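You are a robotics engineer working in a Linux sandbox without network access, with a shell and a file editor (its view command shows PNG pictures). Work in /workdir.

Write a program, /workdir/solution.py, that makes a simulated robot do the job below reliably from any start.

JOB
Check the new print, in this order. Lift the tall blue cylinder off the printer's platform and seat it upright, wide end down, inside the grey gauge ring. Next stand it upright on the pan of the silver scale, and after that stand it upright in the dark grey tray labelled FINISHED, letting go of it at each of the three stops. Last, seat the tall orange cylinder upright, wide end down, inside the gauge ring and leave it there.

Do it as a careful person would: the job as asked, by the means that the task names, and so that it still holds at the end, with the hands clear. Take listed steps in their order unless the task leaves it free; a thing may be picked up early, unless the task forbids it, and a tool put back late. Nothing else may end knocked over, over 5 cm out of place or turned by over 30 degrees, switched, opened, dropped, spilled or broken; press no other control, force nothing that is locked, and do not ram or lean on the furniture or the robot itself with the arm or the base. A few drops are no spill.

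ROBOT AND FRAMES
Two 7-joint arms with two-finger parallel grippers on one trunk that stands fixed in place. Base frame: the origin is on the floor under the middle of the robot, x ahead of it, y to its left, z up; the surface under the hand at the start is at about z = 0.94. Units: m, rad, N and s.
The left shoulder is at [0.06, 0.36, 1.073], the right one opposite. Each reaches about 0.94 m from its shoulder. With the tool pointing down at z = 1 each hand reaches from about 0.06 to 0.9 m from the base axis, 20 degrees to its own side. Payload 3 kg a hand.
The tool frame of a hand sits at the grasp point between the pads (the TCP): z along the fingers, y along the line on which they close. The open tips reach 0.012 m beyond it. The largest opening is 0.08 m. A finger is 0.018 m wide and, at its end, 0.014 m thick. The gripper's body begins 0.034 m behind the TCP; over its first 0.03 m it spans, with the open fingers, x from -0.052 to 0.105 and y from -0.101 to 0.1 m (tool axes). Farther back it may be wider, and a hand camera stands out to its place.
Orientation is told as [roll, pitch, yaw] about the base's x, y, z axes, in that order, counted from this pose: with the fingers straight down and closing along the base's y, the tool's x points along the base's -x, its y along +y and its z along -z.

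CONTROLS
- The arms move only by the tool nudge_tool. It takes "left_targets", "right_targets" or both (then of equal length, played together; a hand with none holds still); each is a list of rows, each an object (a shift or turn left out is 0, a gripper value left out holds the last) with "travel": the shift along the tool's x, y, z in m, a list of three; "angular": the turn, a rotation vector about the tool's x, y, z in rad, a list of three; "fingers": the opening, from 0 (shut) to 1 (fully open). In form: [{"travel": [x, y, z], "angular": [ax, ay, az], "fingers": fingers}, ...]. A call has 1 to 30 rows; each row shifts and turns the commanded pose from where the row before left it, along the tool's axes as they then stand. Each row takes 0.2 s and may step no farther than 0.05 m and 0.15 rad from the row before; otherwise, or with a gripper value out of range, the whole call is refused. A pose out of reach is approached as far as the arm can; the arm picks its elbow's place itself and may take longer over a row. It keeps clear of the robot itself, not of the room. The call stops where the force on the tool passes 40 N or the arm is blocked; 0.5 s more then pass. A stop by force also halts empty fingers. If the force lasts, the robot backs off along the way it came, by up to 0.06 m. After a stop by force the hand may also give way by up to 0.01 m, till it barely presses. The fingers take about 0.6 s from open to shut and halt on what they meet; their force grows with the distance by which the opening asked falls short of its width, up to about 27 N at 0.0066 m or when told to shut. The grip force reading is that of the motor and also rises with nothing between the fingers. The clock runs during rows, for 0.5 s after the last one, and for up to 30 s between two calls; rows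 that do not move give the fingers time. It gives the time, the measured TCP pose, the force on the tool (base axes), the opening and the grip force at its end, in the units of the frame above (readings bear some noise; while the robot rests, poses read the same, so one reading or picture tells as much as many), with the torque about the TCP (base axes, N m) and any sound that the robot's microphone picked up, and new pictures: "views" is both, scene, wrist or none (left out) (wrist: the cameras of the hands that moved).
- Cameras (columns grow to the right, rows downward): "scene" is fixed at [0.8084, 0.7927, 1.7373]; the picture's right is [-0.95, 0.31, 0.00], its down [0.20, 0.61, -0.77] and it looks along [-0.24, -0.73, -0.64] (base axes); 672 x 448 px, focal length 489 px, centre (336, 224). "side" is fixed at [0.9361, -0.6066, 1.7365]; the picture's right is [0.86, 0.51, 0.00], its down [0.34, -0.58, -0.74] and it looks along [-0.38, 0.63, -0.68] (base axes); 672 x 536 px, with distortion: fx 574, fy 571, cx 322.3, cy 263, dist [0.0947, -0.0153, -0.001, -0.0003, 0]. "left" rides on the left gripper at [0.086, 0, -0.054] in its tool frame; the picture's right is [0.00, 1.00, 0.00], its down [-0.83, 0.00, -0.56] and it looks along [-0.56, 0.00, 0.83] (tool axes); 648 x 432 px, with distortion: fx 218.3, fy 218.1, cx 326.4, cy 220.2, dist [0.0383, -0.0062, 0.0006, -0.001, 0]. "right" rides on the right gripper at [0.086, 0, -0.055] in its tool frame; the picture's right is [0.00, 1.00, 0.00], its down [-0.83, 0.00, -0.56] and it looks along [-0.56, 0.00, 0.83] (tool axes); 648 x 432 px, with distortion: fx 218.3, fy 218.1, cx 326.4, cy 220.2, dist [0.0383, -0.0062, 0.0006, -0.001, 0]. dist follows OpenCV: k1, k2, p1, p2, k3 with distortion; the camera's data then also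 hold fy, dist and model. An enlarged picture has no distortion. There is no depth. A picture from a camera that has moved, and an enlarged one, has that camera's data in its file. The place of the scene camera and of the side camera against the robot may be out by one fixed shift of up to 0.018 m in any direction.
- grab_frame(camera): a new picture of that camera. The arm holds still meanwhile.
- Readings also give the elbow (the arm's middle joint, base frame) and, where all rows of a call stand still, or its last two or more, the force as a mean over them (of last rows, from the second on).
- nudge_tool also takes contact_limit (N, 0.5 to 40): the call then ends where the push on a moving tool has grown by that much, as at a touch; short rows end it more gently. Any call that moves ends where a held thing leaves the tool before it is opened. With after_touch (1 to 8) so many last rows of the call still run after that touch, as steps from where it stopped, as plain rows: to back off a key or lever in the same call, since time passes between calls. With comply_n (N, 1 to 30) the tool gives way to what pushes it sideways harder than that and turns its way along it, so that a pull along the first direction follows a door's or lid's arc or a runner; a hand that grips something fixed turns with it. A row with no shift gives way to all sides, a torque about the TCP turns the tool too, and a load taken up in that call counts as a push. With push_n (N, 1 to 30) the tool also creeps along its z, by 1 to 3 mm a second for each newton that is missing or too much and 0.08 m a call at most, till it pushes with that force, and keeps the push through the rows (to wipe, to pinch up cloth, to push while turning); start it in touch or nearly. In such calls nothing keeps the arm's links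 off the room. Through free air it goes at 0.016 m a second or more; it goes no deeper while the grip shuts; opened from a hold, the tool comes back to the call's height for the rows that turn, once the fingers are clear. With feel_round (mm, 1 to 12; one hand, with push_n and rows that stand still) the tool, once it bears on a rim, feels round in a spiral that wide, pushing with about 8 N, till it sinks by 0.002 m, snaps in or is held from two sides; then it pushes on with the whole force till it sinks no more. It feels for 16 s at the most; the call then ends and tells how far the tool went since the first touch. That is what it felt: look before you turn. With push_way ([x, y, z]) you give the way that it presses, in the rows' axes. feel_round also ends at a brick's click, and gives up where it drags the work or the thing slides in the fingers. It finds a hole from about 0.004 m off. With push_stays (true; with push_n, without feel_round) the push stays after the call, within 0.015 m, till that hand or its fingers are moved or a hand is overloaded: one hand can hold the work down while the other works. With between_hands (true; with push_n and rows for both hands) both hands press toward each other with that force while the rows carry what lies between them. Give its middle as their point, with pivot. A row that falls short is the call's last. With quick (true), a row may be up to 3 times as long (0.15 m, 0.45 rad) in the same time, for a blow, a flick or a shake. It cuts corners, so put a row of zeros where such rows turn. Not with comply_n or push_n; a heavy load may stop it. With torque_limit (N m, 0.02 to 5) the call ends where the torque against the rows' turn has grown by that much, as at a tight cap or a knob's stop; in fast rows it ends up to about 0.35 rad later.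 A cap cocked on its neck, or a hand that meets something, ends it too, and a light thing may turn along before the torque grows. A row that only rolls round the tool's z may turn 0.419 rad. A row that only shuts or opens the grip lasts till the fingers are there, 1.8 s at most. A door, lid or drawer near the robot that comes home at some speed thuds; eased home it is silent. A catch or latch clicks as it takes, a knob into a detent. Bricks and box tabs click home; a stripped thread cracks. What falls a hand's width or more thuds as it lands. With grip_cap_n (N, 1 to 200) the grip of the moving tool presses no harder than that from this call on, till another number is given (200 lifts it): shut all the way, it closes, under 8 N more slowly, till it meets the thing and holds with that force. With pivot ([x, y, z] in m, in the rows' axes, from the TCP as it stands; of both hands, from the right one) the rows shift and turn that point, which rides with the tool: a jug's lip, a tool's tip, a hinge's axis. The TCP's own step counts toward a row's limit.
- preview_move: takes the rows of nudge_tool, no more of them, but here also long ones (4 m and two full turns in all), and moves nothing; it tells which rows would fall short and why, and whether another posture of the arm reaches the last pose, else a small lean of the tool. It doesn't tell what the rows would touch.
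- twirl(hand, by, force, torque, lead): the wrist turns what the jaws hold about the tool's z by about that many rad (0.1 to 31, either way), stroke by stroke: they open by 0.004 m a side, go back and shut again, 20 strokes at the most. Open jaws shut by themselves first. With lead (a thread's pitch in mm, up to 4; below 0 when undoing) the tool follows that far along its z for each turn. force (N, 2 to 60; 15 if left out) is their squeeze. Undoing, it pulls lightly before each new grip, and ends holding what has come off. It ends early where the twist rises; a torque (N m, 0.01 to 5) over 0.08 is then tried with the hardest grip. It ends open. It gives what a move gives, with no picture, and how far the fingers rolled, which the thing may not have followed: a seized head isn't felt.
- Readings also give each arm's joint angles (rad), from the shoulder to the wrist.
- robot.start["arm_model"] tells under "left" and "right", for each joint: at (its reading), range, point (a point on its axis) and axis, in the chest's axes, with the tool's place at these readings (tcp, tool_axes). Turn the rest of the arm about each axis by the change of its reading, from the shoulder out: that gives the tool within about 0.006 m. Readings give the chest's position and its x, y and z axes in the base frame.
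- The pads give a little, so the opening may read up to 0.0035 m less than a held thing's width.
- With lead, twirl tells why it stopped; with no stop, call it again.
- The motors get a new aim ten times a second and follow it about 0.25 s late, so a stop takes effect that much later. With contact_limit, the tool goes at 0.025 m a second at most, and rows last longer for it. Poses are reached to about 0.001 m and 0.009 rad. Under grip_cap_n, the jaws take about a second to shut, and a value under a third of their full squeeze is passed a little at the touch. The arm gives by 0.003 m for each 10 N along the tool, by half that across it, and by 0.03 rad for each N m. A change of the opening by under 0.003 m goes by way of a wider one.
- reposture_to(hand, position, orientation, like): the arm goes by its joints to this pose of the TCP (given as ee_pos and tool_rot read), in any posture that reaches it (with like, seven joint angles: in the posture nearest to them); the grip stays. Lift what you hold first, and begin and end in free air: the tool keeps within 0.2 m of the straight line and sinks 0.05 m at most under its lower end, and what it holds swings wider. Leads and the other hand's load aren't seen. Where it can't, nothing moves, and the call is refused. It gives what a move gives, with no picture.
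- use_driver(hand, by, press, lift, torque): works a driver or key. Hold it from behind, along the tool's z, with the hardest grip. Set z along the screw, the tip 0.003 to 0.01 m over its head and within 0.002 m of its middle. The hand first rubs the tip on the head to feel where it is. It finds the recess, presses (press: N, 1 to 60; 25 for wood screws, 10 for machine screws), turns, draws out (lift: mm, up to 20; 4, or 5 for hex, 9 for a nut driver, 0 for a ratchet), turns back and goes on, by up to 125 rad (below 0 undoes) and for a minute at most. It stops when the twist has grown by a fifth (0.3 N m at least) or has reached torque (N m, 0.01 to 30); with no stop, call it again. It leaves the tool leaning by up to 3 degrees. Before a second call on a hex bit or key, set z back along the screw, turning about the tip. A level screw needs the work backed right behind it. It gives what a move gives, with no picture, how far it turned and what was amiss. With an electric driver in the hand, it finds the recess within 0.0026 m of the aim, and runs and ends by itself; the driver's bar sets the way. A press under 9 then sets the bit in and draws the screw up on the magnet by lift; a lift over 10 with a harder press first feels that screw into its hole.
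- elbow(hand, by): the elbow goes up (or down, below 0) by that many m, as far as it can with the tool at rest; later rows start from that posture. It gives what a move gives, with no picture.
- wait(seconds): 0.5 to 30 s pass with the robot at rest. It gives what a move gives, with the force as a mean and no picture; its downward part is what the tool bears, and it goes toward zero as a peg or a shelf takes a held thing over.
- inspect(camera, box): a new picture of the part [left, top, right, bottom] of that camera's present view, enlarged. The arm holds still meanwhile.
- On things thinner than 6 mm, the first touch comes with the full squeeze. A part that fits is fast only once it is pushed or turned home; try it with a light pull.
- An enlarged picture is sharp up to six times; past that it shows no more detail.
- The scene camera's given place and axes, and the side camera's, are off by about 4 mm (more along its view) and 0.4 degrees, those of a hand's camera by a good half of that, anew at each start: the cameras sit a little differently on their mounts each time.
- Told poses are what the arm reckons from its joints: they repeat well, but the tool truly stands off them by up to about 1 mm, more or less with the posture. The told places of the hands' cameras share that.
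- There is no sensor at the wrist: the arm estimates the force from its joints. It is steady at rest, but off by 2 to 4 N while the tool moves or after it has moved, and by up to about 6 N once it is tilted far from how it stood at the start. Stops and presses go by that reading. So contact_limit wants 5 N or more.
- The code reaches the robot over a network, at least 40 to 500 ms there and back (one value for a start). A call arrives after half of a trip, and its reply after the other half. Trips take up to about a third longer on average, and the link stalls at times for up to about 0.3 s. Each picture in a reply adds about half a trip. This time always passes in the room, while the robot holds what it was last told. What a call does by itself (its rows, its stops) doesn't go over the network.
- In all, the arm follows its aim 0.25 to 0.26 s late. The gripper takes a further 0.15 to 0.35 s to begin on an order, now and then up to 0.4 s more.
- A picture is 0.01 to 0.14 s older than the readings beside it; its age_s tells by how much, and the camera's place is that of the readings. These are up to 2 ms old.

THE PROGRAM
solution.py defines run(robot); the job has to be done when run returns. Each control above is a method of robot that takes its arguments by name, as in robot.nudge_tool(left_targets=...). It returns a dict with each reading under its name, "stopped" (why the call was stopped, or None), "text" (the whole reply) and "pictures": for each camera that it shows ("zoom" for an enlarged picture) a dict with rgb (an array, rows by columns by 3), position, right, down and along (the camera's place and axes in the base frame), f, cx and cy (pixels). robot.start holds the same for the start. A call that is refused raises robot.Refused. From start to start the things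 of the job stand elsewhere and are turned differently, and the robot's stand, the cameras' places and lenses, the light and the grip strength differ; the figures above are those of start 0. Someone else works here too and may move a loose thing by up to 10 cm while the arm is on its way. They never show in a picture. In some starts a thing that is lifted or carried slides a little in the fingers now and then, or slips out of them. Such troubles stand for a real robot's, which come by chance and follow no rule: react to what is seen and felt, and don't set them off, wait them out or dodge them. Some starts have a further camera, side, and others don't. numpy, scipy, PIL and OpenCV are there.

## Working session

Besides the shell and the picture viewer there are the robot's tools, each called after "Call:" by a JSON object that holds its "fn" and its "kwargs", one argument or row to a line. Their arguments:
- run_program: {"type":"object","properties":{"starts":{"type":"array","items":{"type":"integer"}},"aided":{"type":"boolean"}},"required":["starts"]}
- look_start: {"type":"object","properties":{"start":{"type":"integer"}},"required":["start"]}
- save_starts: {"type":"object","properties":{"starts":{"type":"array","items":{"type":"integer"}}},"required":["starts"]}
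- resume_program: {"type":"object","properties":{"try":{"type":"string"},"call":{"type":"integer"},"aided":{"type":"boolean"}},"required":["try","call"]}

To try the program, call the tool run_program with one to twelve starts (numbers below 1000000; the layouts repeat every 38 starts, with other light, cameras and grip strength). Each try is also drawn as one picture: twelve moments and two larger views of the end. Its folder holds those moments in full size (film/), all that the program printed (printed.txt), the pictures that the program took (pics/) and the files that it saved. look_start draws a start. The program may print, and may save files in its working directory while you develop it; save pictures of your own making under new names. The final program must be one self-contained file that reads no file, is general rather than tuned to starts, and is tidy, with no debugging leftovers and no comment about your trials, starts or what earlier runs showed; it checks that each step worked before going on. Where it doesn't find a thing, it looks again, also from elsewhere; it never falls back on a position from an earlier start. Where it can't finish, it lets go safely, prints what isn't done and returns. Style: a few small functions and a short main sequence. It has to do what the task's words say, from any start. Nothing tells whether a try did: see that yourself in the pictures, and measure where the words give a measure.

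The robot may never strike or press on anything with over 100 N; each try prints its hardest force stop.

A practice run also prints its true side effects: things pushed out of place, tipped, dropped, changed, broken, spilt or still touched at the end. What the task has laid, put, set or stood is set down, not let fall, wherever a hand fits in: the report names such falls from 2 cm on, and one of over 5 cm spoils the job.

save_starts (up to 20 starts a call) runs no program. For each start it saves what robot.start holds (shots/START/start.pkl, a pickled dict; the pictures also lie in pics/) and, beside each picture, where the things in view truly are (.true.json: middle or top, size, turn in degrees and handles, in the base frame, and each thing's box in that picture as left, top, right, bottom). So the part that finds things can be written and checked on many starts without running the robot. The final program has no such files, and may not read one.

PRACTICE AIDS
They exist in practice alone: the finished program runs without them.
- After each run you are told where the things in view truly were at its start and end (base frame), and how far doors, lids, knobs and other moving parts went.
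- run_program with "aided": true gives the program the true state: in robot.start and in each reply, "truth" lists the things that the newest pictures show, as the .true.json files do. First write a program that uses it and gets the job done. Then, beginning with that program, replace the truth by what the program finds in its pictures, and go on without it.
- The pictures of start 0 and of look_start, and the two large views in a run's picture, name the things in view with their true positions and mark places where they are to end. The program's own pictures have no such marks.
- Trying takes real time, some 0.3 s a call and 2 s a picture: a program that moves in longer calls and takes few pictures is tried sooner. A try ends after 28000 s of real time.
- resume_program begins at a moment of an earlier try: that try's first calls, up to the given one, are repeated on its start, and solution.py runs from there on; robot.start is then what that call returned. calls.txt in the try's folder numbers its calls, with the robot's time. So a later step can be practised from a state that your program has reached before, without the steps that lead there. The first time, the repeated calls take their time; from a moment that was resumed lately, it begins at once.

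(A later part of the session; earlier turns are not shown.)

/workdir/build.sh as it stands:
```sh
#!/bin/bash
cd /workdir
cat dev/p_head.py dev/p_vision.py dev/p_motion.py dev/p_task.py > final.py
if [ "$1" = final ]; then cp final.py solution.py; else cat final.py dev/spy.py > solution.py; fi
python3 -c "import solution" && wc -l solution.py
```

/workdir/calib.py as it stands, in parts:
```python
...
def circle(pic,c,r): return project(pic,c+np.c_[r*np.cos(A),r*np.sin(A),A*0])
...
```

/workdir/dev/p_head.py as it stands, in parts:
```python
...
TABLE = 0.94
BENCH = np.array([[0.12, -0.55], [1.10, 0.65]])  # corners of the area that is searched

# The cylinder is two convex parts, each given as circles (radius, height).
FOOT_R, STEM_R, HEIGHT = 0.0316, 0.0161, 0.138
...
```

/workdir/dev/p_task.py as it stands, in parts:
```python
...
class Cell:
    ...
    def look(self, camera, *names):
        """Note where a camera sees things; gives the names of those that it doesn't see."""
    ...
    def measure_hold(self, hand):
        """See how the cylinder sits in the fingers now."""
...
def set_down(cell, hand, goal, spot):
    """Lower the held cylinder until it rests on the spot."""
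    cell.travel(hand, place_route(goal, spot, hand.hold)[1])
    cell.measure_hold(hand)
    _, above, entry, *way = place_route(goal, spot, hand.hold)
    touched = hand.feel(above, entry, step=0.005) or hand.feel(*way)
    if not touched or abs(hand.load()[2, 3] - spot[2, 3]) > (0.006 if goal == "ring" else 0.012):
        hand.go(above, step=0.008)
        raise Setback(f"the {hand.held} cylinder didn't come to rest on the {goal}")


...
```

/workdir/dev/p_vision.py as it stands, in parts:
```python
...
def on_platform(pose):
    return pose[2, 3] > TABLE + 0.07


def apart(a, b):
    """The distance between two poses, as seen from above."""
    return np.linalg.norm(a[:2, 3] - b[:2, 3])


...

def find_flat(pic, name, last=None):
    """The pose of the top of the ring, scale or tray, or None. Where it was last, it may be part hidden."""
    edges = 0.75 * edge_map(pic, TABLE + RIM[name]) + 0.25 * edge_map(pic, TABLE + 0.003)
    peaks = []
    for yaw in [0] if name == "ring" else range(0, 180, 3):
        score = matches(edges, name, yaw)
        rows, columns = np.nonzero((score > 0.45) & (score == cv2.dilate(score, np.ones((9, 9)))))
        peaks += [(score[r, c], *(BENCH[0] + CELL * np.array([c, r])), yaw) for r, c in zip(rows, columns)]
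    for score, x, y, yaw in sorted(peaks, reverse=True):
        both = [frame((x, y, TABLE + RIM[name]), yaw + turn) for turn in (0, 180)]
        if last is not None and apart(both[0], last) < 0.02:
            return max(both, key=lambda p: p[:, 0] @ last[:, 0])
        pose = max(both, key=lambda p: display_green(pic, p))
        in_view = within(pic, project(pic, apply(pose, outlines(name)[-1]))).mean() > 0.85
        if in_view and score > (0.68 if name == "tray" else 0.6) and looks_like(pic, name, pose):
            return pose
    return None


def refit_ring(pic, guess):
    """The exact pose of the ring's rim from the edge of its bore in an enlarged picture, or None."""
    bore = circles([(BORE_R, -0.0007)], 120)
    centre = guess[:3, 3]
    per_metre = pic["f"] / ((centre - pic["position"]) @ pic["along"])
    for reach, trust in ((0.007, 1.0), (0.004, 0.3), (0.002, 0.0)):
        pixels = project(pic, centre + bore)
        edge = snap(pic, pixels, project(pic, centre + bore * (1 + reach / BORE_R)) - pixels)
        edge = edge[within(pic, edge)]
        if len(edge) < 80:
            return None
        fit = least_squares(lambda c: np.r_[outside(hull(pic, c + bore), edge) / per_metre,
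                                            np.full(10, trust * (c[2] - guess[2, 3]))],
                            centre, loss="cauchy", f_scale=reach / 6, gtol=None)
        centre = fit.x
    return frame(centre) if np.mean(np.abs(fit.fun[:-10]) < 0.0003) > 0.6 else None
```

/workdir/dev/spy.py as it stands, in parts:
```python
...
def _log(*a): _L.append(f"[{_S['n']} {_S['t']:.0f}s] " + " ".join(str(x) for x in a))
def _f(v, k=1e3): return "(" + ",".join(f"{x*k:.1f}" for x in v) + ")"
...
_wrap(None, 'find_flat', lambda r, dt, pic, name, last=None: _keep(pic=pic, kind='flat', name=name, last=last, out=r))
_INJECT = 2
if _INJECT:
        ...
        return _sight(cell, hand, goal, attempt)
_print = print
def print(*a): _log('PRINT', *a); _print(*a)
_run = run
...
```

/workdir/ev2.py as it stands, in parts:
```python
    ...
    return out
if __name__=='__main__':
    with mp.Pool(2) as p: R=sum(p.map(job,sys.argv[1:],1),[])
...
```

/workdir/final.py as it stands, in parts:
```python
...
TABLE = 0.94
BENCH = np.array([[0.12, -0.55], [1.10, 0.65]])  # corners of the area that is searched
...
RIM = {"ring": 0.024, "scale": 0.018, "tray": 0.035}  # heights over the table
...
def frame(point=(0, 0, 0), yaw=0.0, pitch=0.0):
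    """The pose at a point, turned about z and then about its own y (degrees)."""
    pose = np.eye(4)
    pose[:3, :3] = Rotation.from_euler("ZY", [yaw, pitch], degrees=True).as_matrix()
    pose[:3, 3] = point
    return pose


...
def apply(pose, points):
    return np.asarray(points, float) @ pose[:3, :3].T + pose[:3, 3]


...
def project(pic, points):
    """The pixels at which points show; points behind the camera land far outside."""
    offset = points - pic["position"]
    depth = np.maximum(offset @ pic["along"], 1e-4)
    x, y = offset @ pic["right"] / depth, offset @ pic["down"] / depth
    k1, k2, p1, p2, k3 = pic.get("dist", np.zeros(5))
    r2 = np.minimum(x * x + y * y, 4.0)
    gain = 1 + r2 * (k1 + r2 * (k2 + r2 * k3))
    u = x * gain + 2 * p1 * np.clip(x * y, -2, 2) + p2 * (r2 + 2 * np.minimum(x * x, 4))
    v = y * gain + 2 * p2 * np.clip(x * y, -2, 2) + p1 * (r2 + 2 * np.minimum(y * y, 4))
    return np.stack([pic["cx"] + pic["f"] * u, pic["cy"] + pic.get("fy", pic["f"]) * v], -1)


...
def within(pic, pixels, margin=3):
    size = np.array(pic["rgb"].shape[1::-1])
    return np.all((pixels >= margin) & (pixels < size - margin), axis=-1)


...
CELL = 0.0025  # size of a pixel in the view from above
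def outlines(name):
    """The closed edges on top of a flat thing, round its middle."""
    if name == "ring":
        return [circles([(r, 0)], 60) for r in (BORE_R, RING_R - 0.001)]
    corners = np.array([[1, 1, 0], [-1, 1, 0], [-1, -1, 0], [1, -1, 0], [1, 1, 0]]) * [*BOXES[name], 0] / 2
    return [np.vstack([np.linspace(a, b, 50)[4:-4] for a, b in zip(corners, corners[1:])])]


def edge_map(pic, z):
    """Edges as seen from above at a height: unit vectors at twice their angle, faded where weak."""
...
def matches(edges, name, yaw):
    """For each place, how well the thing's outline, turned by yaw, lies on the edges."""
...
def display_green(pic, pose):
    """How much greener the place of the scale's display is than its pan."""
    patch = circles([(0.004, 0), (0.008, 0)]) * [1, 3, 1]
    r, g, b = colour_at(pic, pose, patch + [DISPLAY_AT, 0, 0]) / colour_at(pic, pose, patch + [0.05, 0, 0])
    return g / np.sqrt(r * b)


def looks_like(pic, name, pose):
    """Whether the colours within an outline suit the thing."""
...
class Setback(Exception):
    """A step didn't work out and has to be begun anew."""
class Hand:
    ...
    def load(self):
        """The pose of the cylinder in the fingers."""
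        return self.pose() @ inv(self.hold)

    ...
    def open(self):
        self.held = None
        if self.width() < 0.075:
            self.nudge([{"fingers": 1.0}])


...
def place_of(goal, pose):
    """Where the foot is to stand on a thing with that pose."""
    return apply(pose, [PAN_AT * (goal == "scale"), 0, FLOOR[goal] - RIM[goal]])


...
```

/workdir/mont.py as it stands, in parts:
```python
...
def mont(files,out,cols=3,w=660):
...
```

View /workdir/mine/m1.png

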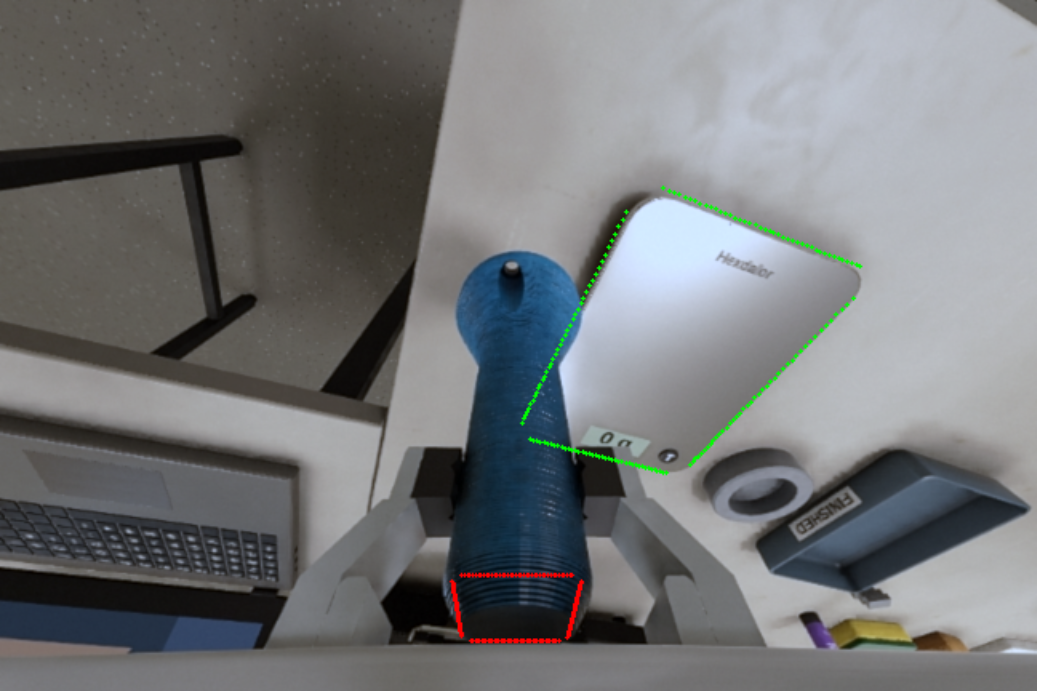

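```bash
cd /workdir; ls runs | wc -l; ls runs/*/fits.pkl | wc -l; du -sh runs; cat > peaks.py <<'E'
import pickle, sys, glob, numpy as np, cv2
from multiprocessing import Pool
import final as S
from final import *
cv2.setNumThreads(1)
def peaks_of(pic, name):
    edges = 0.75 * edge_map(pic, TABLE + RIM[name]) + 0.25 * edge_map(pic, TABLE + 0.003)
    peaks = []
    for yaw in [0] if name == "ring" else range(0, 180, 3):
        score = matches(edges, name, yaw)
        rows, columns = np.nonzero((score > 0.45) & (score == cv2.dilate(score, np.ones((9, 9)))))
        peaks += [(score[r, c], *(BENCH[0] + CELL * np.array([c, r])), yaw) for r, c in zip(rows, columns)]
    return sorted(peaks, reverse=True)
def one(f):
    out = []
    try: V = pickle.load(open(f, 'rb'))
    except Exception: return out
    known = {}
    for v in V:
        for n in RIM:
            if n in v['truth']: known[n] = v['truth'][n]
        if v['kind'] != 'flat' or v['name'] not in known: continue
        pic, name = v['pic'], v['name']; t = np.array(known[name]['top'])
        got = []
        for score, x, y, yaw in peaks_of(pic, name):
            if any(np.hypot(x - a, y - b) < .03 for a, b in got): continue
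            both = [frame((x, y, TABLE + RIM[name]), yaw + turn) for turn in (0, 180)]
            pose = max(both, key=lambda p: display_green(pic, p))
            d = min(np.linalg.norm(place_of(name, p)[:2] - t[:2]) for p in both)
            view = within(pic, project(pic, apply(pose, outlines(name)[-1]))).mean()
            ok = bool(looks_like(pic, name, pose))
            s = pic['position'] - pose[:3, 3]
            if ok or d < .03: got.append((x, y))
            out.append(dict(f=f, call=v['call'], name=name, score=score, x=x, y=y, d=d, view=view, ok=ok, elev=np.degrees(np.arcsin(s[2] / np.linalg.norm(s))), camz=pic['position'][2]))
    return out
if __name__ == '__main__':
    fs = [f for f in sorted(glob.glob('runs/*/fits.pkl')) if f[5:8] >= sys.argv[1]]
    with Pool(2) as p: R = sum(p.map(one, fs, 1), [])
    pickle.dump(R, open('/tmp/peaks.pkl', 'wb')); print(len(fs), len(R))
E
ls runs | tail -70 | tr '\n' ' '; time timeout 570 python3 peaks.py 026
```

```text
72
56
4.8G	runs
005_start0 006_start0 007_start0 008_start0 008_start2 008_start9 009_start0 009_start9 010_start0 010_start3 011_start0 011_start3 012_start0 012_start3 013_start0 013_start3 014_start0 014_start1 014_start2 014_start4 014_start5 014_start6 015_start10 015_start11 015_start12 015_start13 015_start14 015_start7 015_start8 015_start9 016_start10 017_start10 018_start10 019_start10 020_start15 020_start16 020_start17 020_start18 021_start18 021_start5 022_start15 022_start16 022_start17 022_start19 023_start15 023_start16 023_start20 023_start21 024_start22 024_start23 024_start24 024_start25 024_start26 024_start27 025_start26 026_start21 027_start15 028_start16 029_start22 029_start23 029_start25 029_start27 030_start22 030_start25 030_start26 031_start25 032_start15 032_start17 032_start19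 032_start20 12 4169
real	3m41.037s
user	4m48.809s
sys	0m8.786s
```

```bash
cd /workdir && cat > peaks2.py <<'E'
import pickle, numpy as np, sys
R = sum((pickle.load(open(f,'rb')) for f in sys.argv[1:]), [])
for name in ('ring','scale','tray'):
    thr = .68 if name=='tray' else .6
    T=[r for r in R if r['name']==name and r['d']<.03]
    F=[r for r in R if r['name']==name and r['d']>=.05 and r['ok'] and r['view']>.85 and r['score']>thr-.08]
    print(name,'true',len(T),'score pct',np.percentile([r['score'] for r in T],[0,5,25,50]).round(2),'elev pct',np.percentile([r['elev'] for r in T],[0,5,25,50]).round(0), 'ok', np.mean([r['ok'] for r in T]).round(2))
    print('  false >thr', sum(r['score']>thr for r in F), 'of', len(F))
    for r in sorted(F,key=lambda r:-r['score'])[:14]: print('   ',r['f'][5:-9],r['call'],f"score {r['score']:.2f} at {r['x']:.2f},{r['y']:.2f} d {r['d']:.2f} elev {r['elev']:.0f} camz {r['camz']:.2f}")
    G=[r for r in F if r['elev']>30]
    print('  steep false:', [(r['f'][5:-9],r['call'],round(float(r['score']),2),round(r['elev']),round(r['d'],2),round(r['x'],2),round(r['y'],2)) for r in sorted(G,key=lambda r:-r['score'])[:8]])
E
python3 peaks2.py /tmp/peaks.pkl; cp /tmp/peaks.pkl /tmp/peaks_a.pkl
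sed -i 's/if f\[5:8\] >= sys.argv\[1\]\]/if sys.argv[1] <= f[5:8] <= sys.argv[2]]/' peaks.py; (python3 peaks.py 014 025 > /tmp/peaks.log 2>&1 &)
```

```text
ring true 108 score pct [0.53 0.57 0.75 0.8 ] elev pct [27. 34. 38. 41.] ok 1.0
  false >thr 0 of 4
    032_start19 194 score 0.55 at 0.39,0.22 d 0.35 elev 57 camz 1.40
    032_start17 116 score 0.54 at 0.31,0.25 d 0.36 elev 61 camz 1.41
    032_start19 9 score 0.53 at 0.39,0.22 d 0.35 elev 57 camz 1.40
    029_start27 6 score 0.53 at 0.39,0.23 d 0.36 elev 58 camz 1.41
  steep false: [('032_start19', 194, 0.55, 57, np.float64(0.35), np.float64(0.39), np.float64(0.22)), ('032_start17', 116, 0.54, 61, np.float64(0.36), np.float64(0.31), np.float64(0.25)), ('032_start19', 9, 0.53, 57, np.float64(0.35), np.float64(0.39), np.float64(0.22)), ('029_start27', 6, 0.53, 58, np.float64(0.36), np.float64(0.39), np.float64(0.23))]
scale true 48 score pct [0.47 0.52 0.63 0.7 ] elev pct [32. 39. 50. 54.] ok 0.83
  false >thr 1 of 8
    032_start19 69 score 0.61 at 0.98,-0.17 d 0.45 elev 20 camz 1.18
    032_start17 38 score 0.58 at 0.96,-0.19 d 0.54 elev 32 camz 1.41
    029_start27 3 score 0.57 at 1.02,-0.22 d 0.56 elev 30 camz 1.40
    030_start25 3 score 0.56 at 1.02,-0.22 d 0.56 elev 31 camz 1.41
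    029_start25 3 score 0.54 at 1.02,-0.22 d 0.56 elev 31 camz 1.40
    032_start17 5 score 0.53 at 0.97,-0.18 d 0.54 elev 32 camz 1.40
    029_start23 75 score 0.53 at 0.94,0.00 d 0.58 elev 17 camz 1.18
    031_start25 36 score 0.52 at 1.00,-0.22 d 0.54 elev 31 camz 1.40
  steep false: [('032_start17', 38, 0.58, 32, np.float64(0.54), np.float64(0.96), np.float64(-0.19)), ('029_start27', 3, 0.57, 30, np.float64(0.56), np.float64(1.02), np.float64(-0.22)), ('030_start25', 3, 0.56, 31, np.float64(0.56), np.float64(1.02), np.float64(-0.22)), ('029_start25', 3, 0.54, 31, np.float64(0.56), np.float64(1.02), np.float64(-0.22)), ('032_start17', 5, 0.53, 32, np.float64(0.54), np.float64(0.97), np.float64(-0.18)), ('031_start25', 36, 0.52, 31, np.float64(0.54), np.float64(1.0), np.float64(-0.22))]
tray true 180 score pct [0.48 0.55 0.82 0.91] elev pct [28. 29. 37. 42.] ok 1.0
  false >thr 31 of 38
    032_start20 181 score 0.76 at 0.54,0.16 d 0.05 elev 44 camz 1.40
    032_start20 277 score 0.76 at 0.54,0.16 d 0.05 elev 44 camz 1.40
    032_start20 325 score 0.75 at 0.54,0.16 d 0.05 elev 44 camz 1.40
    032_start20 228 score 0.74 at 0.54,0.16 d 0.05 elev 44 camz 1.40
    032_start20 129 score 0.73 at 0.54,0.15 d 0.06 elev 32 camz 1.40
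    032_start20 82 score 0.73 at 0.54,0.14 d 0.07 elev 32 camz 1.40
    032_start20 561 score 0.73 at 0.54,0.15 d 0.06 elev 32 camz 1.41
    032_start20 272 score 0.73 at 0.54,0.15 d 0.06 elev 32 camz 1.40
    032_start20 223 score 0.73 at 0.54,0.14 d 0.07 elev 33 camz 1.41
    032_start20 176 score 0.72 at 0.54,0.14 d 0.07 elev 32 camz 1.40
    032_start20 320 score 0.72 at 0.54,0.15 d 0.06 elev 32 camz 1.40
    032_start20 5 score 0.72 at 0.54,0.15 d 0.06 elev 32 camz 1.40
    032_start20 417 score 0.72 at 0.54,0.15 d 0.06 elev 32 camz 1.40
    032_start20 393 score 0.72 at 0.54,0.16 d 0.05 elev 43 camz 1.40
  steep false: [('032_start20', 181, 0.76, 44, np.float64(0.05), np.float64(0.54), np.float64(0.16)), ('032_start20', 277, 0.76, 44, np.float64(0.05), np.float64(0.54), np.float64(0.16)), ('032_start20', 325, 0.75, 44, np.float64(0.05), np.float64(0.54), np.float64(0.16)), ('032_start20', 228, 0.74, 44, np.float64(0.05), np.float64(0.54), np.float64(0.16)), ('032_start20', 129, 0.73, 32, np.float64(0.06), np.float64(0.54), np.float64(0.15)), ('032_start20', 82, 0.73, 32, np.float64(0.07), np.float64(0.54), np.float64(0.14)), ('032_start20', 561, 0.73, 32, np.float64(0.06), np.float64(0.54), np.float64(0.15)), ('032_start20', 272, 0.73, 32, np.float64(0.06), np.float64(0.54), np.float64(0.15))]
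```

```bash
cd /workdir && for i in $(seq 56); do if pgrep -f peaks.py >/dev/null; then sleep 10; else break; fi; done; cat /tmp/peaks.log; pgrep -f peaks.py
```

```text
36 4787
```

```bash
cd /workdir && cp /tmp/peaks.pkl /tmp/peaks_b.pkl && python3 - <<'E'
import pickle, numpy as np, collections
R = pickle.load(open('/tmp/peaks_a.pkl','rb'))+pickle.load(open('/tmp/peaks_b.pkl','rb'))
for name in ('ring','scale','tray'):
    thr = .68 if name=='tray' else .6
    F=[r for r in R if r['name']==name and r['d']>=.12 and r['ok'] and r['view']>.85 and r['score']>thr-.1]
    print(name, 'false', len(F), 'over thr', sum(r['score']>thr for r in F))
    G=[r for r in F if np.hypot(r['x'],r['y'])<.85 and r['elev']>25]
    for r in sorted(G,key=lambda r:-r['score'])[:6]: print('   kept',r['f'][5:-9],r['call'],f"score {r['score']:.2f} at {r['x']:.2f},{r['y']:.2f} d {r['d']:.2f} elev {r['elev']:.0f}")
    P=collections.defaultdict(list)
    for r in R:
        if r['name']==name: P[r['f'],r['call']].append(r)
    n=bad=0
    for k,v in P.items():
        near=[r for r in v if r['d']<.15]
        if near and any(r['d']<.025 for r in near):
            n+=1; b=max(near,key=lambda r:r['score'])
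            if b['d']>=.025:
                bad+=1; t=max((r for r in near if r['d']<.025),key=lambda r:r['score'])
                print('   stronger near',k[0][5:-9],k[1],f"{b['score']:.2f} d {b['d']:.3f} ok {b['ok']} view {b['view']:.2f} vs true {t['score']:.2f}")
    print('  pictures',n,'where the best near peak is not the true one',bad)
E
```

```text
ring false 22 over thr 0
   kept 022_start19 107 score 0.55 at 0.39,0.22 d 0.35 elev 57
   kept 032_start19 194 score 0.55 at 0.39,0.22 d 0.35 elev 57
   kept 022_start19 7 score 0.55 at 0.39,0.22 d 0.35 elev 57
   kept 032_start17 116 score 0.54 at 0.31,0.25 d 0.36 elev 61
   kept 022_start19 128 score 0.54 at 0.45,0.23 d 0.32 elev 56
   kept 024_start24 194 score 0.54 at 0.34,0.24 d 0.31 elev 60
  pictures 333 where the best near peak is not the true one 0
scale false 64 over thr 3
   kept 024_start25 98 score 0.58 at 0.54,0.28 d 0.52 elev 55
   kept 024_start25 75 score 0.54 at 0.54,0.28 d 0.52 elev 55
   kept 023_start20 52 score 0.53 at 0.55,0.16 d 0.36 elev 33
   kept 023_start20 34 score 0.52 at 0.56,0.15 d 0.35 elev 33
   kept 029_start23 61 score 0.50 at 0.48,0.03 d 0.28 elev 39
   kept 018_start10 94 score 0.50 at 0.51,0.14 d 0.33 elev 34
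  pictures 188 where the best near peak is not the true one 0
tray false 0 over thr 0
   stronger near 029_start23 3 0.63 d 0.047 ok False view 0.95 vs true 0.57
   stronger near 029_start23 88 0.63 d 0.050 ok True view 0.95 vs true 0.58
   stronger near 024_start23 3 0.64 d 0.047 ok True view 0.95 vs true 0.57
   stronger near 024_start24 133 0.54 d 0.044 ok True view 0.79 vs true 0.54
  pictures 276 where the best near peak is not the true one 4
```

```bash
cd /workdir && cp dev/p_task.py dev/p_task_v4.bak && cp dev/p_vision.py dev/p_vision_v4.bak && python3 - <<'E'
import re
p='dev/p_vision.py'; s=open(p).read()
old=s[s.index('def find_flat('):s.index('def refit_ring(')]
new='''def well_seen(pic, name, pose):
    """Whether a flat thing at that pose is within reach and shows whole, and not at a grazing angle."""
    sight = pic["position"] - pose[:3, 3]
    in_view = within(pic, project(pic, apply(pose, outlines(name)[-1]))).mean() > 0.85
    return in_view and sight[2] > 0.42 * np.linalg.norm(sight) and np.linalg.norm(pose[:2, 3]) < REACH


def find_flat(pic, name, last=None):
    """The pose of the top of the ring, scale or tray, or None. Where it was last, it may be part hidden."""
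    edges = 0.75 * edge_map(pic, TABLE + RIM[name]) + 0.25 * edge_map(pic, TABLE + 0.003)
    peaks = []
    for yaw in [0] if name == "ring" else range(0, 180, 3):
        score = matches(edges, name, yaw)
        rows, columns = np.nonzero((score > 0.45) & (score == cv2.dilate(score, np.ones((9, 9)))))
        peaks += [(score[r, c], *(BENCH[0] + CELL * np.array([c, r])), yaw) for r, c in zip(rows, columns)]
    for score, x, y, yaw in sorted(peaks, reverse=True):
        both = [frame((x, y, TABLE + RIM[name]), yaw + turn) for turn in (0, 180)]
        moved = np.nan if last is None else apart(both[0], last)
        if moved < 0.02:
            return max(both, key=lambda p: p[:, 0] @ last[:, 0])
        pose = max(both, key=lambda p: display_green(pic, p))
        needed = (0.68 if name == "tray" else 0.6) + 0.08 * (moved > 0.15)
        if score > needed and well_seen(pic, name, pose) and looks_like(pic, name, pose):
            return pose
        if moved < 0.15:  # it fits best beside its last place, so a weaker match there would mislead
            break
    return None


'''
s=s.replace(old,new); open(p,'w').write(s)
p='dev/p_head.py'; s=open(p).read()
s=s.replace('''area that is searched
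''','''area that is searched
REACH = 0.85  # from the robot's middle, with the fingers pointing down
'''); open(p,'w').write(s)
p='dev/p_task.py'; s=open(p).read()
s=s.replace('''    cell.measure_hold(hand)
    _, above''','''    cell.look(hand.name, goal)
    if apart(frame(place_of(goal, cell.seen[goal])), spot) > 0.025:
        raise Setback(f"not where it was: {goal}")
    cell.measure_hold(hand)
    _, above'''); open(p,'w').write(s)
p='dev/spy.py'; s=open(p).read()
s=s.replace('_INJECT = 2','_INJECT = None')
s=s.replace('''_print = print
''','''_MOVE = 1
if _MOVE:
    def _shift(cell, kind, name):
        if 'mv' not in _S:
            _S['mv'] = np.random.default_rng(int(abs(cell.robot.start['pictures']['scene']['rgb'].astype(int).sum())) + _MOVE); _S['done'] = set()
        rng = _S['mv']
        if (kind, name) in _S['done']: return None
        _S['done'].add((kind, name))
        if rng.random() < .5: return None
        d = apply(frame(yaw=rng.uniform(0, 360)), [rng.uniform(.04, .1), 0, 0])
        if name == 'blue' and on_platform(cell.seen[name]): d *= .6
        _log('INJECT move', kind, name, _f(d)); cell.seen[name] = frame(d) @ cell.seen[name]
        return frame(d)
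    _pick, _sight2 = pick, sight
    def pick(cell, hand, colour, take):
        _shift(cell, 'pick%d' % (len(_S.get('done', ())) // 4), colour); return _pick(cell, hand, colour, take)
    def sight(cell, hand, goal, attempt):
        _shift(cell, 'early' + hand.held, goal); spot = _sight2(cell, hand, goal, attempt)
        d = _shift(cell, 'late' + hand.held, goal)
        return spot if d is None else d @ spot
_print = print
''')
open(p,'w').write(s)
E
./build.sh
```

```text
1038 solution.py
```

Call:
{"fn": "run_program", "kwargs": {
  "starts": [2,12,23],
  "aided": true
}}

```text
start 2: the program ran to its end; ended at 355 s after 238 calls; force stops 0; side effects: none; picture: runs/033_start2/film.png
truly, at the start (base frame, m): cylinder middle [0.91, -0.167, 1.113], turned 90.0 degrees; gauge ring top [0.58, 0.02, 0.946], turned 90.0 degrees; bench scale pan top [0.462, -0.15, 0.958], turned 90.0 degrees; finished tray top [0.609, 0.179, 0.944], turned 164.0 degrees; cylinder middle [0.281, 0.198, 1.009], turned 115.0 degrees; bench scale middle [0.48, -0.15, 0.949], turned 90.0 degrees; bench scale tare button middle [0.566, -0.095, 0.959], slid to -0.0 (shut 0.0, open 0.002); finished tray middle [0.609, 0.179, 0.957], turned 164.0 degrees
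truly, at the end (base frame, m): cylinder middle [0.601, 0.186, 1.013], turned 167.0 degrees; gauge ring top [0.59, 0.018, 0.946], turned 90.0 degrees; bench scale pan top [0.462, -0.15, 0.958], turned 90.0 degrees; finished tray top [0.609, 0.179, 0.944], turned 164.0 degrees; cylinder middle [0.591, 0.017, 1.015], turned 147.0 degrees
truly, parts that move: bench scale tare button slides from 0 (shut) to 2 (open) mm: -0 at the start, -0 to -0 on the way, -0 at the end; print head slides from -5 (shut) to 125 (open) mm: -0 at the start, -0 to -0 on the way, -0 at the end; filament feed lever turns from 0 (shut) to 60 (open) degrees: -0 at the start, -0 to -0 on the way, -0 at the end; upright cable chain slides from -2 (shut) to 168 (open) mm: 0 at the start, 0 to 0 on the way, 0 at the end; print platform slides from 0 (shut) to 160 (open) mm: 0 at the start, 0 to 0 on the way, -0 at the end; printer gantry slides from 0 (shut) to 168 (open) mm: 0 at the start, 0 to 0.1 on the way, 0.1 at the end; printer stop key slides from 0 (shut) to 3 (open) mm: -0 at the start, -0 to -0 on the way, -0 at the end; printer heat key slides from 0 (shut) to 3 (open) mm: -0 at the start, -0 to -0 on the way, -0 at the end
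Setback: not where it was: ring.
Setback: the blue cylinder didn't come to rest on the ring.
Setback: not where it was: ring.
Setback: the blue cylinder doesn't stand on the scale.
Setback: not where it was: blue.
Setback: the blue cylinder slipped out of the fingers.
Setback: the orange cylinder didn't come to rest on the ring.
Setback: not where it was: ring.

start 12: the program ran to its end; ended at 387 s after 259 calls; force stops 0; side effects: none; picture: runs/033_start12/film.png
truly, at the start (base frame, m): cylinder middle [0.96, -0.217, 1.113], turned 90.0 degrees; gauge ring top [0.63, -0.03, 0.946], turned 90.0 degrees; bench scale pan top [0.512, -0.2, 0.958], turned 90.0 degrees; finished tray top [0.625, 0.25, 0.944], turned -64.0 degrees; cylinder middle [0.379, 0.144, 1.009], turned 102.0 degrees; bench scale middle [0.53, -0.2, 0.949], turned 90.0 degrees; bench scale tare button middle [0.616, -0.145, 0.959], slid to -0.0 (shut 0.0, open 0.002)
truly, at the end (base frame, m): cylinder middle [0.619, 0.252, 1.013], turned 104.0 degrees; gauge ring top [0.639, -0.025, 0.946], turned 90.0 degrees; bench scale pan top [0.512, -0.2, 0.958], turned 90.0 degrees; finished tray top [0.625, 0.25, 0.944], turned -64.0 degrees; cylinder middle [0.64, -0.025, 1.015], turned 65.0 degrees
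truly, parts that move: bench scale tare button slides from 0 (shut) to 2 (open) mm: -0 at the start, -0 to -0 on the way, -0 at the end; print head slides from -5 (shut) to 125 (open) mm: -0 at the start, -0 to -0 on the way, -0 at the end; print platform slides from 0 (shut) to 160 (open) mm: 0 at the start, 0 to 0 on the way, -0 at the end; upright cable chain slides from -2 (shut) to 168 (open) mm: 0 at the start, 0 to 0 on the way, 0 at the end; printer gantry slides from 0 (shut) to 168 (open) mm: 0 at the start, 0 to 0.1 on the way, 0.1 at the end; printer stop key slides from 0 (shut) to 3 (open) mm: -0 at the start, -0 to -0 on the way, -0 at the end; printer heat key slides from 0 (shut) to 3 (open) mm: -0 at the start, -0 to -0 on the way, -0 at the end; printer park key slides from 0 (shut) to 3 (open) mm: -0 at the start, -0 to -0 on the way, -0 at the end
Setback: not where it was: ring.
Setback: the blue cylinder didn't come to rest on the ring.
Setback: not where it was: ring.
Setback: not where it was: scale.
Setback: the blue cylinder doesn't stand on the scale.
Setback: not where it was: blue.
Setback: not where it was: tray.
Setback: the blue cylinder doesn't stand on the tray.
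Setback: not where it was: orange.
Setback: not where it was: ring.

start 23: the program ran to its end; ended at 403 s after 202 calls; force stops 0; side effects: none; picture: runs/033_start23/film.png
truly, at the start (base frame, m): cylinder middle [0.86, -0.267, 1.113], turned 90.0 degrees; gauge ring top [0.53, -0.08, 0.946], turned 90.0 degrees; bench scale pan top [0.412, -0.25, 0.958], turned 90.0 degrees; finished tray top [0.503, 0.225, 0.944], turned -21.0 degrees; cylinder middle [0.396, 0.023, 1.009], turned -100.0 degrees; finished tray middle [0.503, 0.225, 0.957], turned -21.0 degrees; cube with shifted layers middle [0.681, 0.227, 0.952], turned 136.0 degrees; gauge ring middle [0.53, -0.08, 0.952], turned 90.0 degrees; glue stick cap middle [0.79, 0.235, 1.022], turned -100.0 degrees; filament feed lever middle [0.935, -0.246, 1.361], turned to -0.0 degrees (shut 0.0, open 60.0); bench scale tare button middle [0.516, -0.195, 0.959], slid to -0.0 (shut 0.0, open 0.002); end of the filament strand middle [0.935, -0.213, 1.38], turned 90.0 degrees; bench scale middle [0.43, -0.25, 0.949], turned 90.0 degrees; glue stick middle [0.79, 0.235, 0.982], turned -100.0 degrees; print head middle [0.954, -0.223, 1.289], slid to -0.0 (shut -0.005, open 0.125)
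truly, at the end (base frame, m): cylinder middle [0.5, 0.226, 1.013], turned 145.0 degrees; gauge ring top [0.538, -0.071, 0.946], turned 89.0 degrees; bench scale pan top [0.412, -0.25, 0.958], turned 90.0 degrees; finished tray top [0.503, 0.225, 0.944], turned -21.0 degrees; cylinder middle [0.538, -0.07, 1.015], turned -108.0 degrees; cone middle [0.533, 0.585, 0.971], turned 136.0 degrees
truly, parts that move: filament feed lever turns from 0 (shut) to 60 (open) degrees: -0 at the start, -0 to -0 on the way, -0 at the end; bench scale tare button slides from 0 (shut) to 2 (open) mm: -0 at the start, -0 to -0 on the way, -0 at the end; print head slides from -5 (shut) to 125 (open) mm: -0 at the start, -0 to -0 on the way, -0 at the end; printer gantry slides from 0 (shut) to 168 (open) mm: 0 at the start, 0 to 0.1 on the way, 0.1 at the end; print platform slides from 0 (shut) to 160 (open) mm: 0 at the start, 0 to 0 on the way, 0 at the end; upright cable chain slides from -2 (shut) to 168 (open) mm: 0 at the start, 0 to 0.1 on the way, 0.1 at the end; printer stop key slides from 0 (shut) to 3 (open) mm: -0 at the start, -0 to -0 on the way, -0 at the end; printer heat key slides from 0 (shut) to 3 (open) mm: -0 at the start, -0 to -0 on the way, -0 at the end
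Setback: not where it was: blue.
Setback: not where it was: ring.
Setback: not where it was: scale.
Setback: not where it was: blue.
Setback: not where it was: tray.
Setback: not where it was: ring.
Setback: the orange cylinder didn't come to rest on the ring.
Setback: not where it was: ring.
```

```bash
cd /workdir && for s in 2 12 23; do echo == $s; grep -v '  move .* w 0.0[0-9]*  *$' runs/033_start$s/log.txt | grep -A4 -E 'INJECT move late' | cut -c1-190; done
```

```text
== 2
[27 38s] INJECT move lateblue ring (-25.9,54.9,0.0)
[29 42s] look right ring:NONE 0.1s
[31 42s] hold tcp in cyl (1.0,0.3,111.4) tilt 44.8 lean 0.4 err(0.3,-0.9,0.0) 
[33 49s]   move right (572.2,87.6,1077.6) F (1.0,-0.4,2.9) w 0.0322 STOP 7 (right hand): touch; the commanded pose now lies on the row's line, as far along as 
[34 50s] PRINT Setback: the blue cylinder didn't come to rest on the ring.
--
[93 135s] INJECT move lateblue scale (-56.6,-45.6,0.0)
[95 139s] look right scale:NONE 1.3s
[97 139s] hold tcp in cyl (0.8,-0.0,112.2) tilt -0.4 lean 0.7 err(0.4,-0.2,1.3) truetilt 1
[99 146s]   move right (408.6,-197.5,1071.5) F (0.1,-0.1,0.5) w 0.0321 STOP 9 (right hand): touch; the commanded pose now lies on the row's line, as far along as 
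[99 146s] set_down foot (408.1,-197.6,959.3) yaw 27 clear 0.295
--
[211 317s] INJECT move lateorange ring (-58.4,-33.0,0.0)
[213 319s] look left ring:NONE 0.1s
[215 319s] hold tcp in cyl (1.4,-3.1,111.3) tilt -0.1 lean 0.2 err(3.2,1.7,-0.1) 
[217 324s]   move left (546.9,-24.3,1078.6) F (1.4,2.3,2.9) w 0.0321 STOP 5 (left hand): touch; the commanded pose now lies on the row's line, as far along as  
[218 326s] PRINT Setback: the orange cylinder didn't come to rest on the ring.
== 12
[31 36s] INJECT move lateblue ring (-8.5,-43.6,0.0)
[33 40s] look right ring:NONE 0.2s
[35 40s] hold tcp in cyl (-0.6,0.1,113.5) tilt 49.7 lean 0.6 err(-6.8,-3.3,1.7) 
[37 46s]   move right (629.9,-63.8,1085.3) F (2.1,-3.3,0.4) w 0.0316 STOP 7 (right hand): touch; the commanded pose now lies on the row's line, as far along as 
[38 48s] PRINT Setback: the blue cylinder didn't come to rest on the ring.
--
[98 134s] INJECT move lateblue scale (19.6,44.3,0.0)
[100 138s] look right scale:NONE 1.4s
[102 138s] hold tcp in cyl (1.4,-0.2,111.6) tilt 9.5 lean 0.1 err(-4.1,-1.0,6.2) 
[104 144s]   move right (533.7,-148.4,1076.8) F (-1.0,-1.7,0.2) w 0.032 STOP 7 (right hand): touch; the commanded pose now lies on the row's line, as far along as 
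[104 144s] set_down foot (532.6,-148.4,965.2) yaw 19 clear 0.212
--
[169 250s] INJECT move lateblue tray (6.4,43.2,0.0)
[171 253s] look left tray:NONE 2.3s
[173 253s] hold tcp in cyl (-0.8,2.0,113.1) tilt 19.6 lean 0.4 err(3.6,-3.1,-3.9) 
[175 262s]   move left (631.6,294.8,1053.9) F (0.7,0.5,-0.1) w 0.032 STOP 10 (left hand): touch; the commanded pose now lies on the row's line, as far along as 
[175 262s] set_down foot (632.1,292.2,940.8) yaw -19 clear 0.117
== 23
[149 301s] INJECT move lateorange ring (-69.1,-1.9,0.0)
[151 306s] look right ring:NONE 0.2s
[153 306s] hold tcp in cyl (-0.8,2.7,111.7) tilt 0.5 lean 0.3 err(2.3,-2.2,0.0) truetilt 1
[155 314s]   move right (478.7,-64.7,1079.5) F (0.3,-0.3,0.4) w 0.0322 STOP 5 (right hand): touch; the commanded pose now lies on the row's line, as far along as 
[156 316s] PRINT Setback: the orange cylinder didn't come to rest on the ring.
```

```bash
cd /workdir && for s in 2 12 23; do echo == $s; grep -B1 '\] hold' runs/033_start$s/log.txt | grep look | cut -c1-190; done; python3 - <<'E'
import pickle, numpy as np, cv2, mont
import final as S
from peaks import peaks_of
fs=[]
for run,calls in (('033_start2',(29,95,213)),('033_start12',(33,100,171)),('033_start23',(151,))):
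    V = pickle.load(open(f'runs/{run}/fits.pkl','rb'))
    for v in V:
        if v['kind']=='flat' and v['call'] in calls:
            pic=v['pic']; img=pic['rgb'].copy(); P=peaks_of(pic,v['name'])
            print(run,v['call'],v['name'],[np.round(p,3).tolist() for p in P[:2]], v['truth'].get(v['name'],{}).get('top'))
            for p in S.project(pic,S.apply(v['last'],S.outlines(v['name'])[0])).astype(int): cv2.circle(img,tuple(map(int,np.clip(p,-9999,9999))),1,(0,255,0),-1)
            fs.append(f'/tmp/g{len(fs)}.png'); cv2.imwrite(fs[-1],img[...,::-1])
mont.mont(fs,'mine/m1.png',3,520)
E
```

```text
== 2
[29 42s] look right ring:NONE 0.1s
[65 92s] look left ring:(597.5,15.0,964.0) err(18.5,-4.0,0.0) 0.1s
[95 139s] look right scale:NONE 1.3s
[131 193s] look right scale:(482.5,-155.0,958.0) err(2.5,-5.0,0.0) 1.7s
[180 272s] look left tray:(612.5,185.0,975.0) err(3.5,6.0,0.0) 1.6s
[213 319s] look left ring:NONE 0.1s
[226 333s] look left ring:(587.5,20.0,964.0) err(3.5,3.0,0.0) 0.1s
== 12
[33 40s] look right ring:NONE 0.2s
[71 92s] look right ring:NONE 0.1s
[100 138s] look right scale:NONE 1.4s
[141 206s] look right scale:(527.5,-200.0,958.0) err(-2.5,-0.9,0.0) 1.7s
[171 253s] look left tray:NONE 2.3s
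[198 299s] look left tray:(622.5,250.0,975.0) err(-2.5,0.0,0.0) 1.5s
[247 366s] look right ring:NONE 0.1s
== 23
[43 76s] look right ring:NONE 0.1s
[78 149s] look right scale:(430.0,-257.5,958.0) err(0.0,-7.5,0.0) 1.4s
[118 242s] look left tray:(497.5,222.5,975.0) err(-5.5,-2.5,0.0) 1.3s
[151 306s] look right ring:NONE 0.2s
[190 376s] look right ring:NONE 0.1s
033_start2 29 ring [] [0.58, 0.02, 0.946]
033_start2 95 scale [[0.586, 0.482, -0.15, 0.0], [0.583, 0.92, 0.068, 27.0]] [0.462, -0.15, 0.958]
033_start2 213 ring [] [0.584, 0.017, 0.946]
033_start12 33 ring [] [0.63, -0.03, 0.946]
033_start12 100 scale [[0.652, 0.645, 0.308, 117.0], [0.642, 0.64, 0.305, 120.0]] [0.512, -0.2, 0.958]
033_start12 171 tray [[0.621, 0.628, 0.25, 114.0], [0.609, 0.625, 0.25, 117.0]] [0.625, 0.25, 0.944]
033_start23 151 ring [] [0.533, -0.073, 0.946]
```

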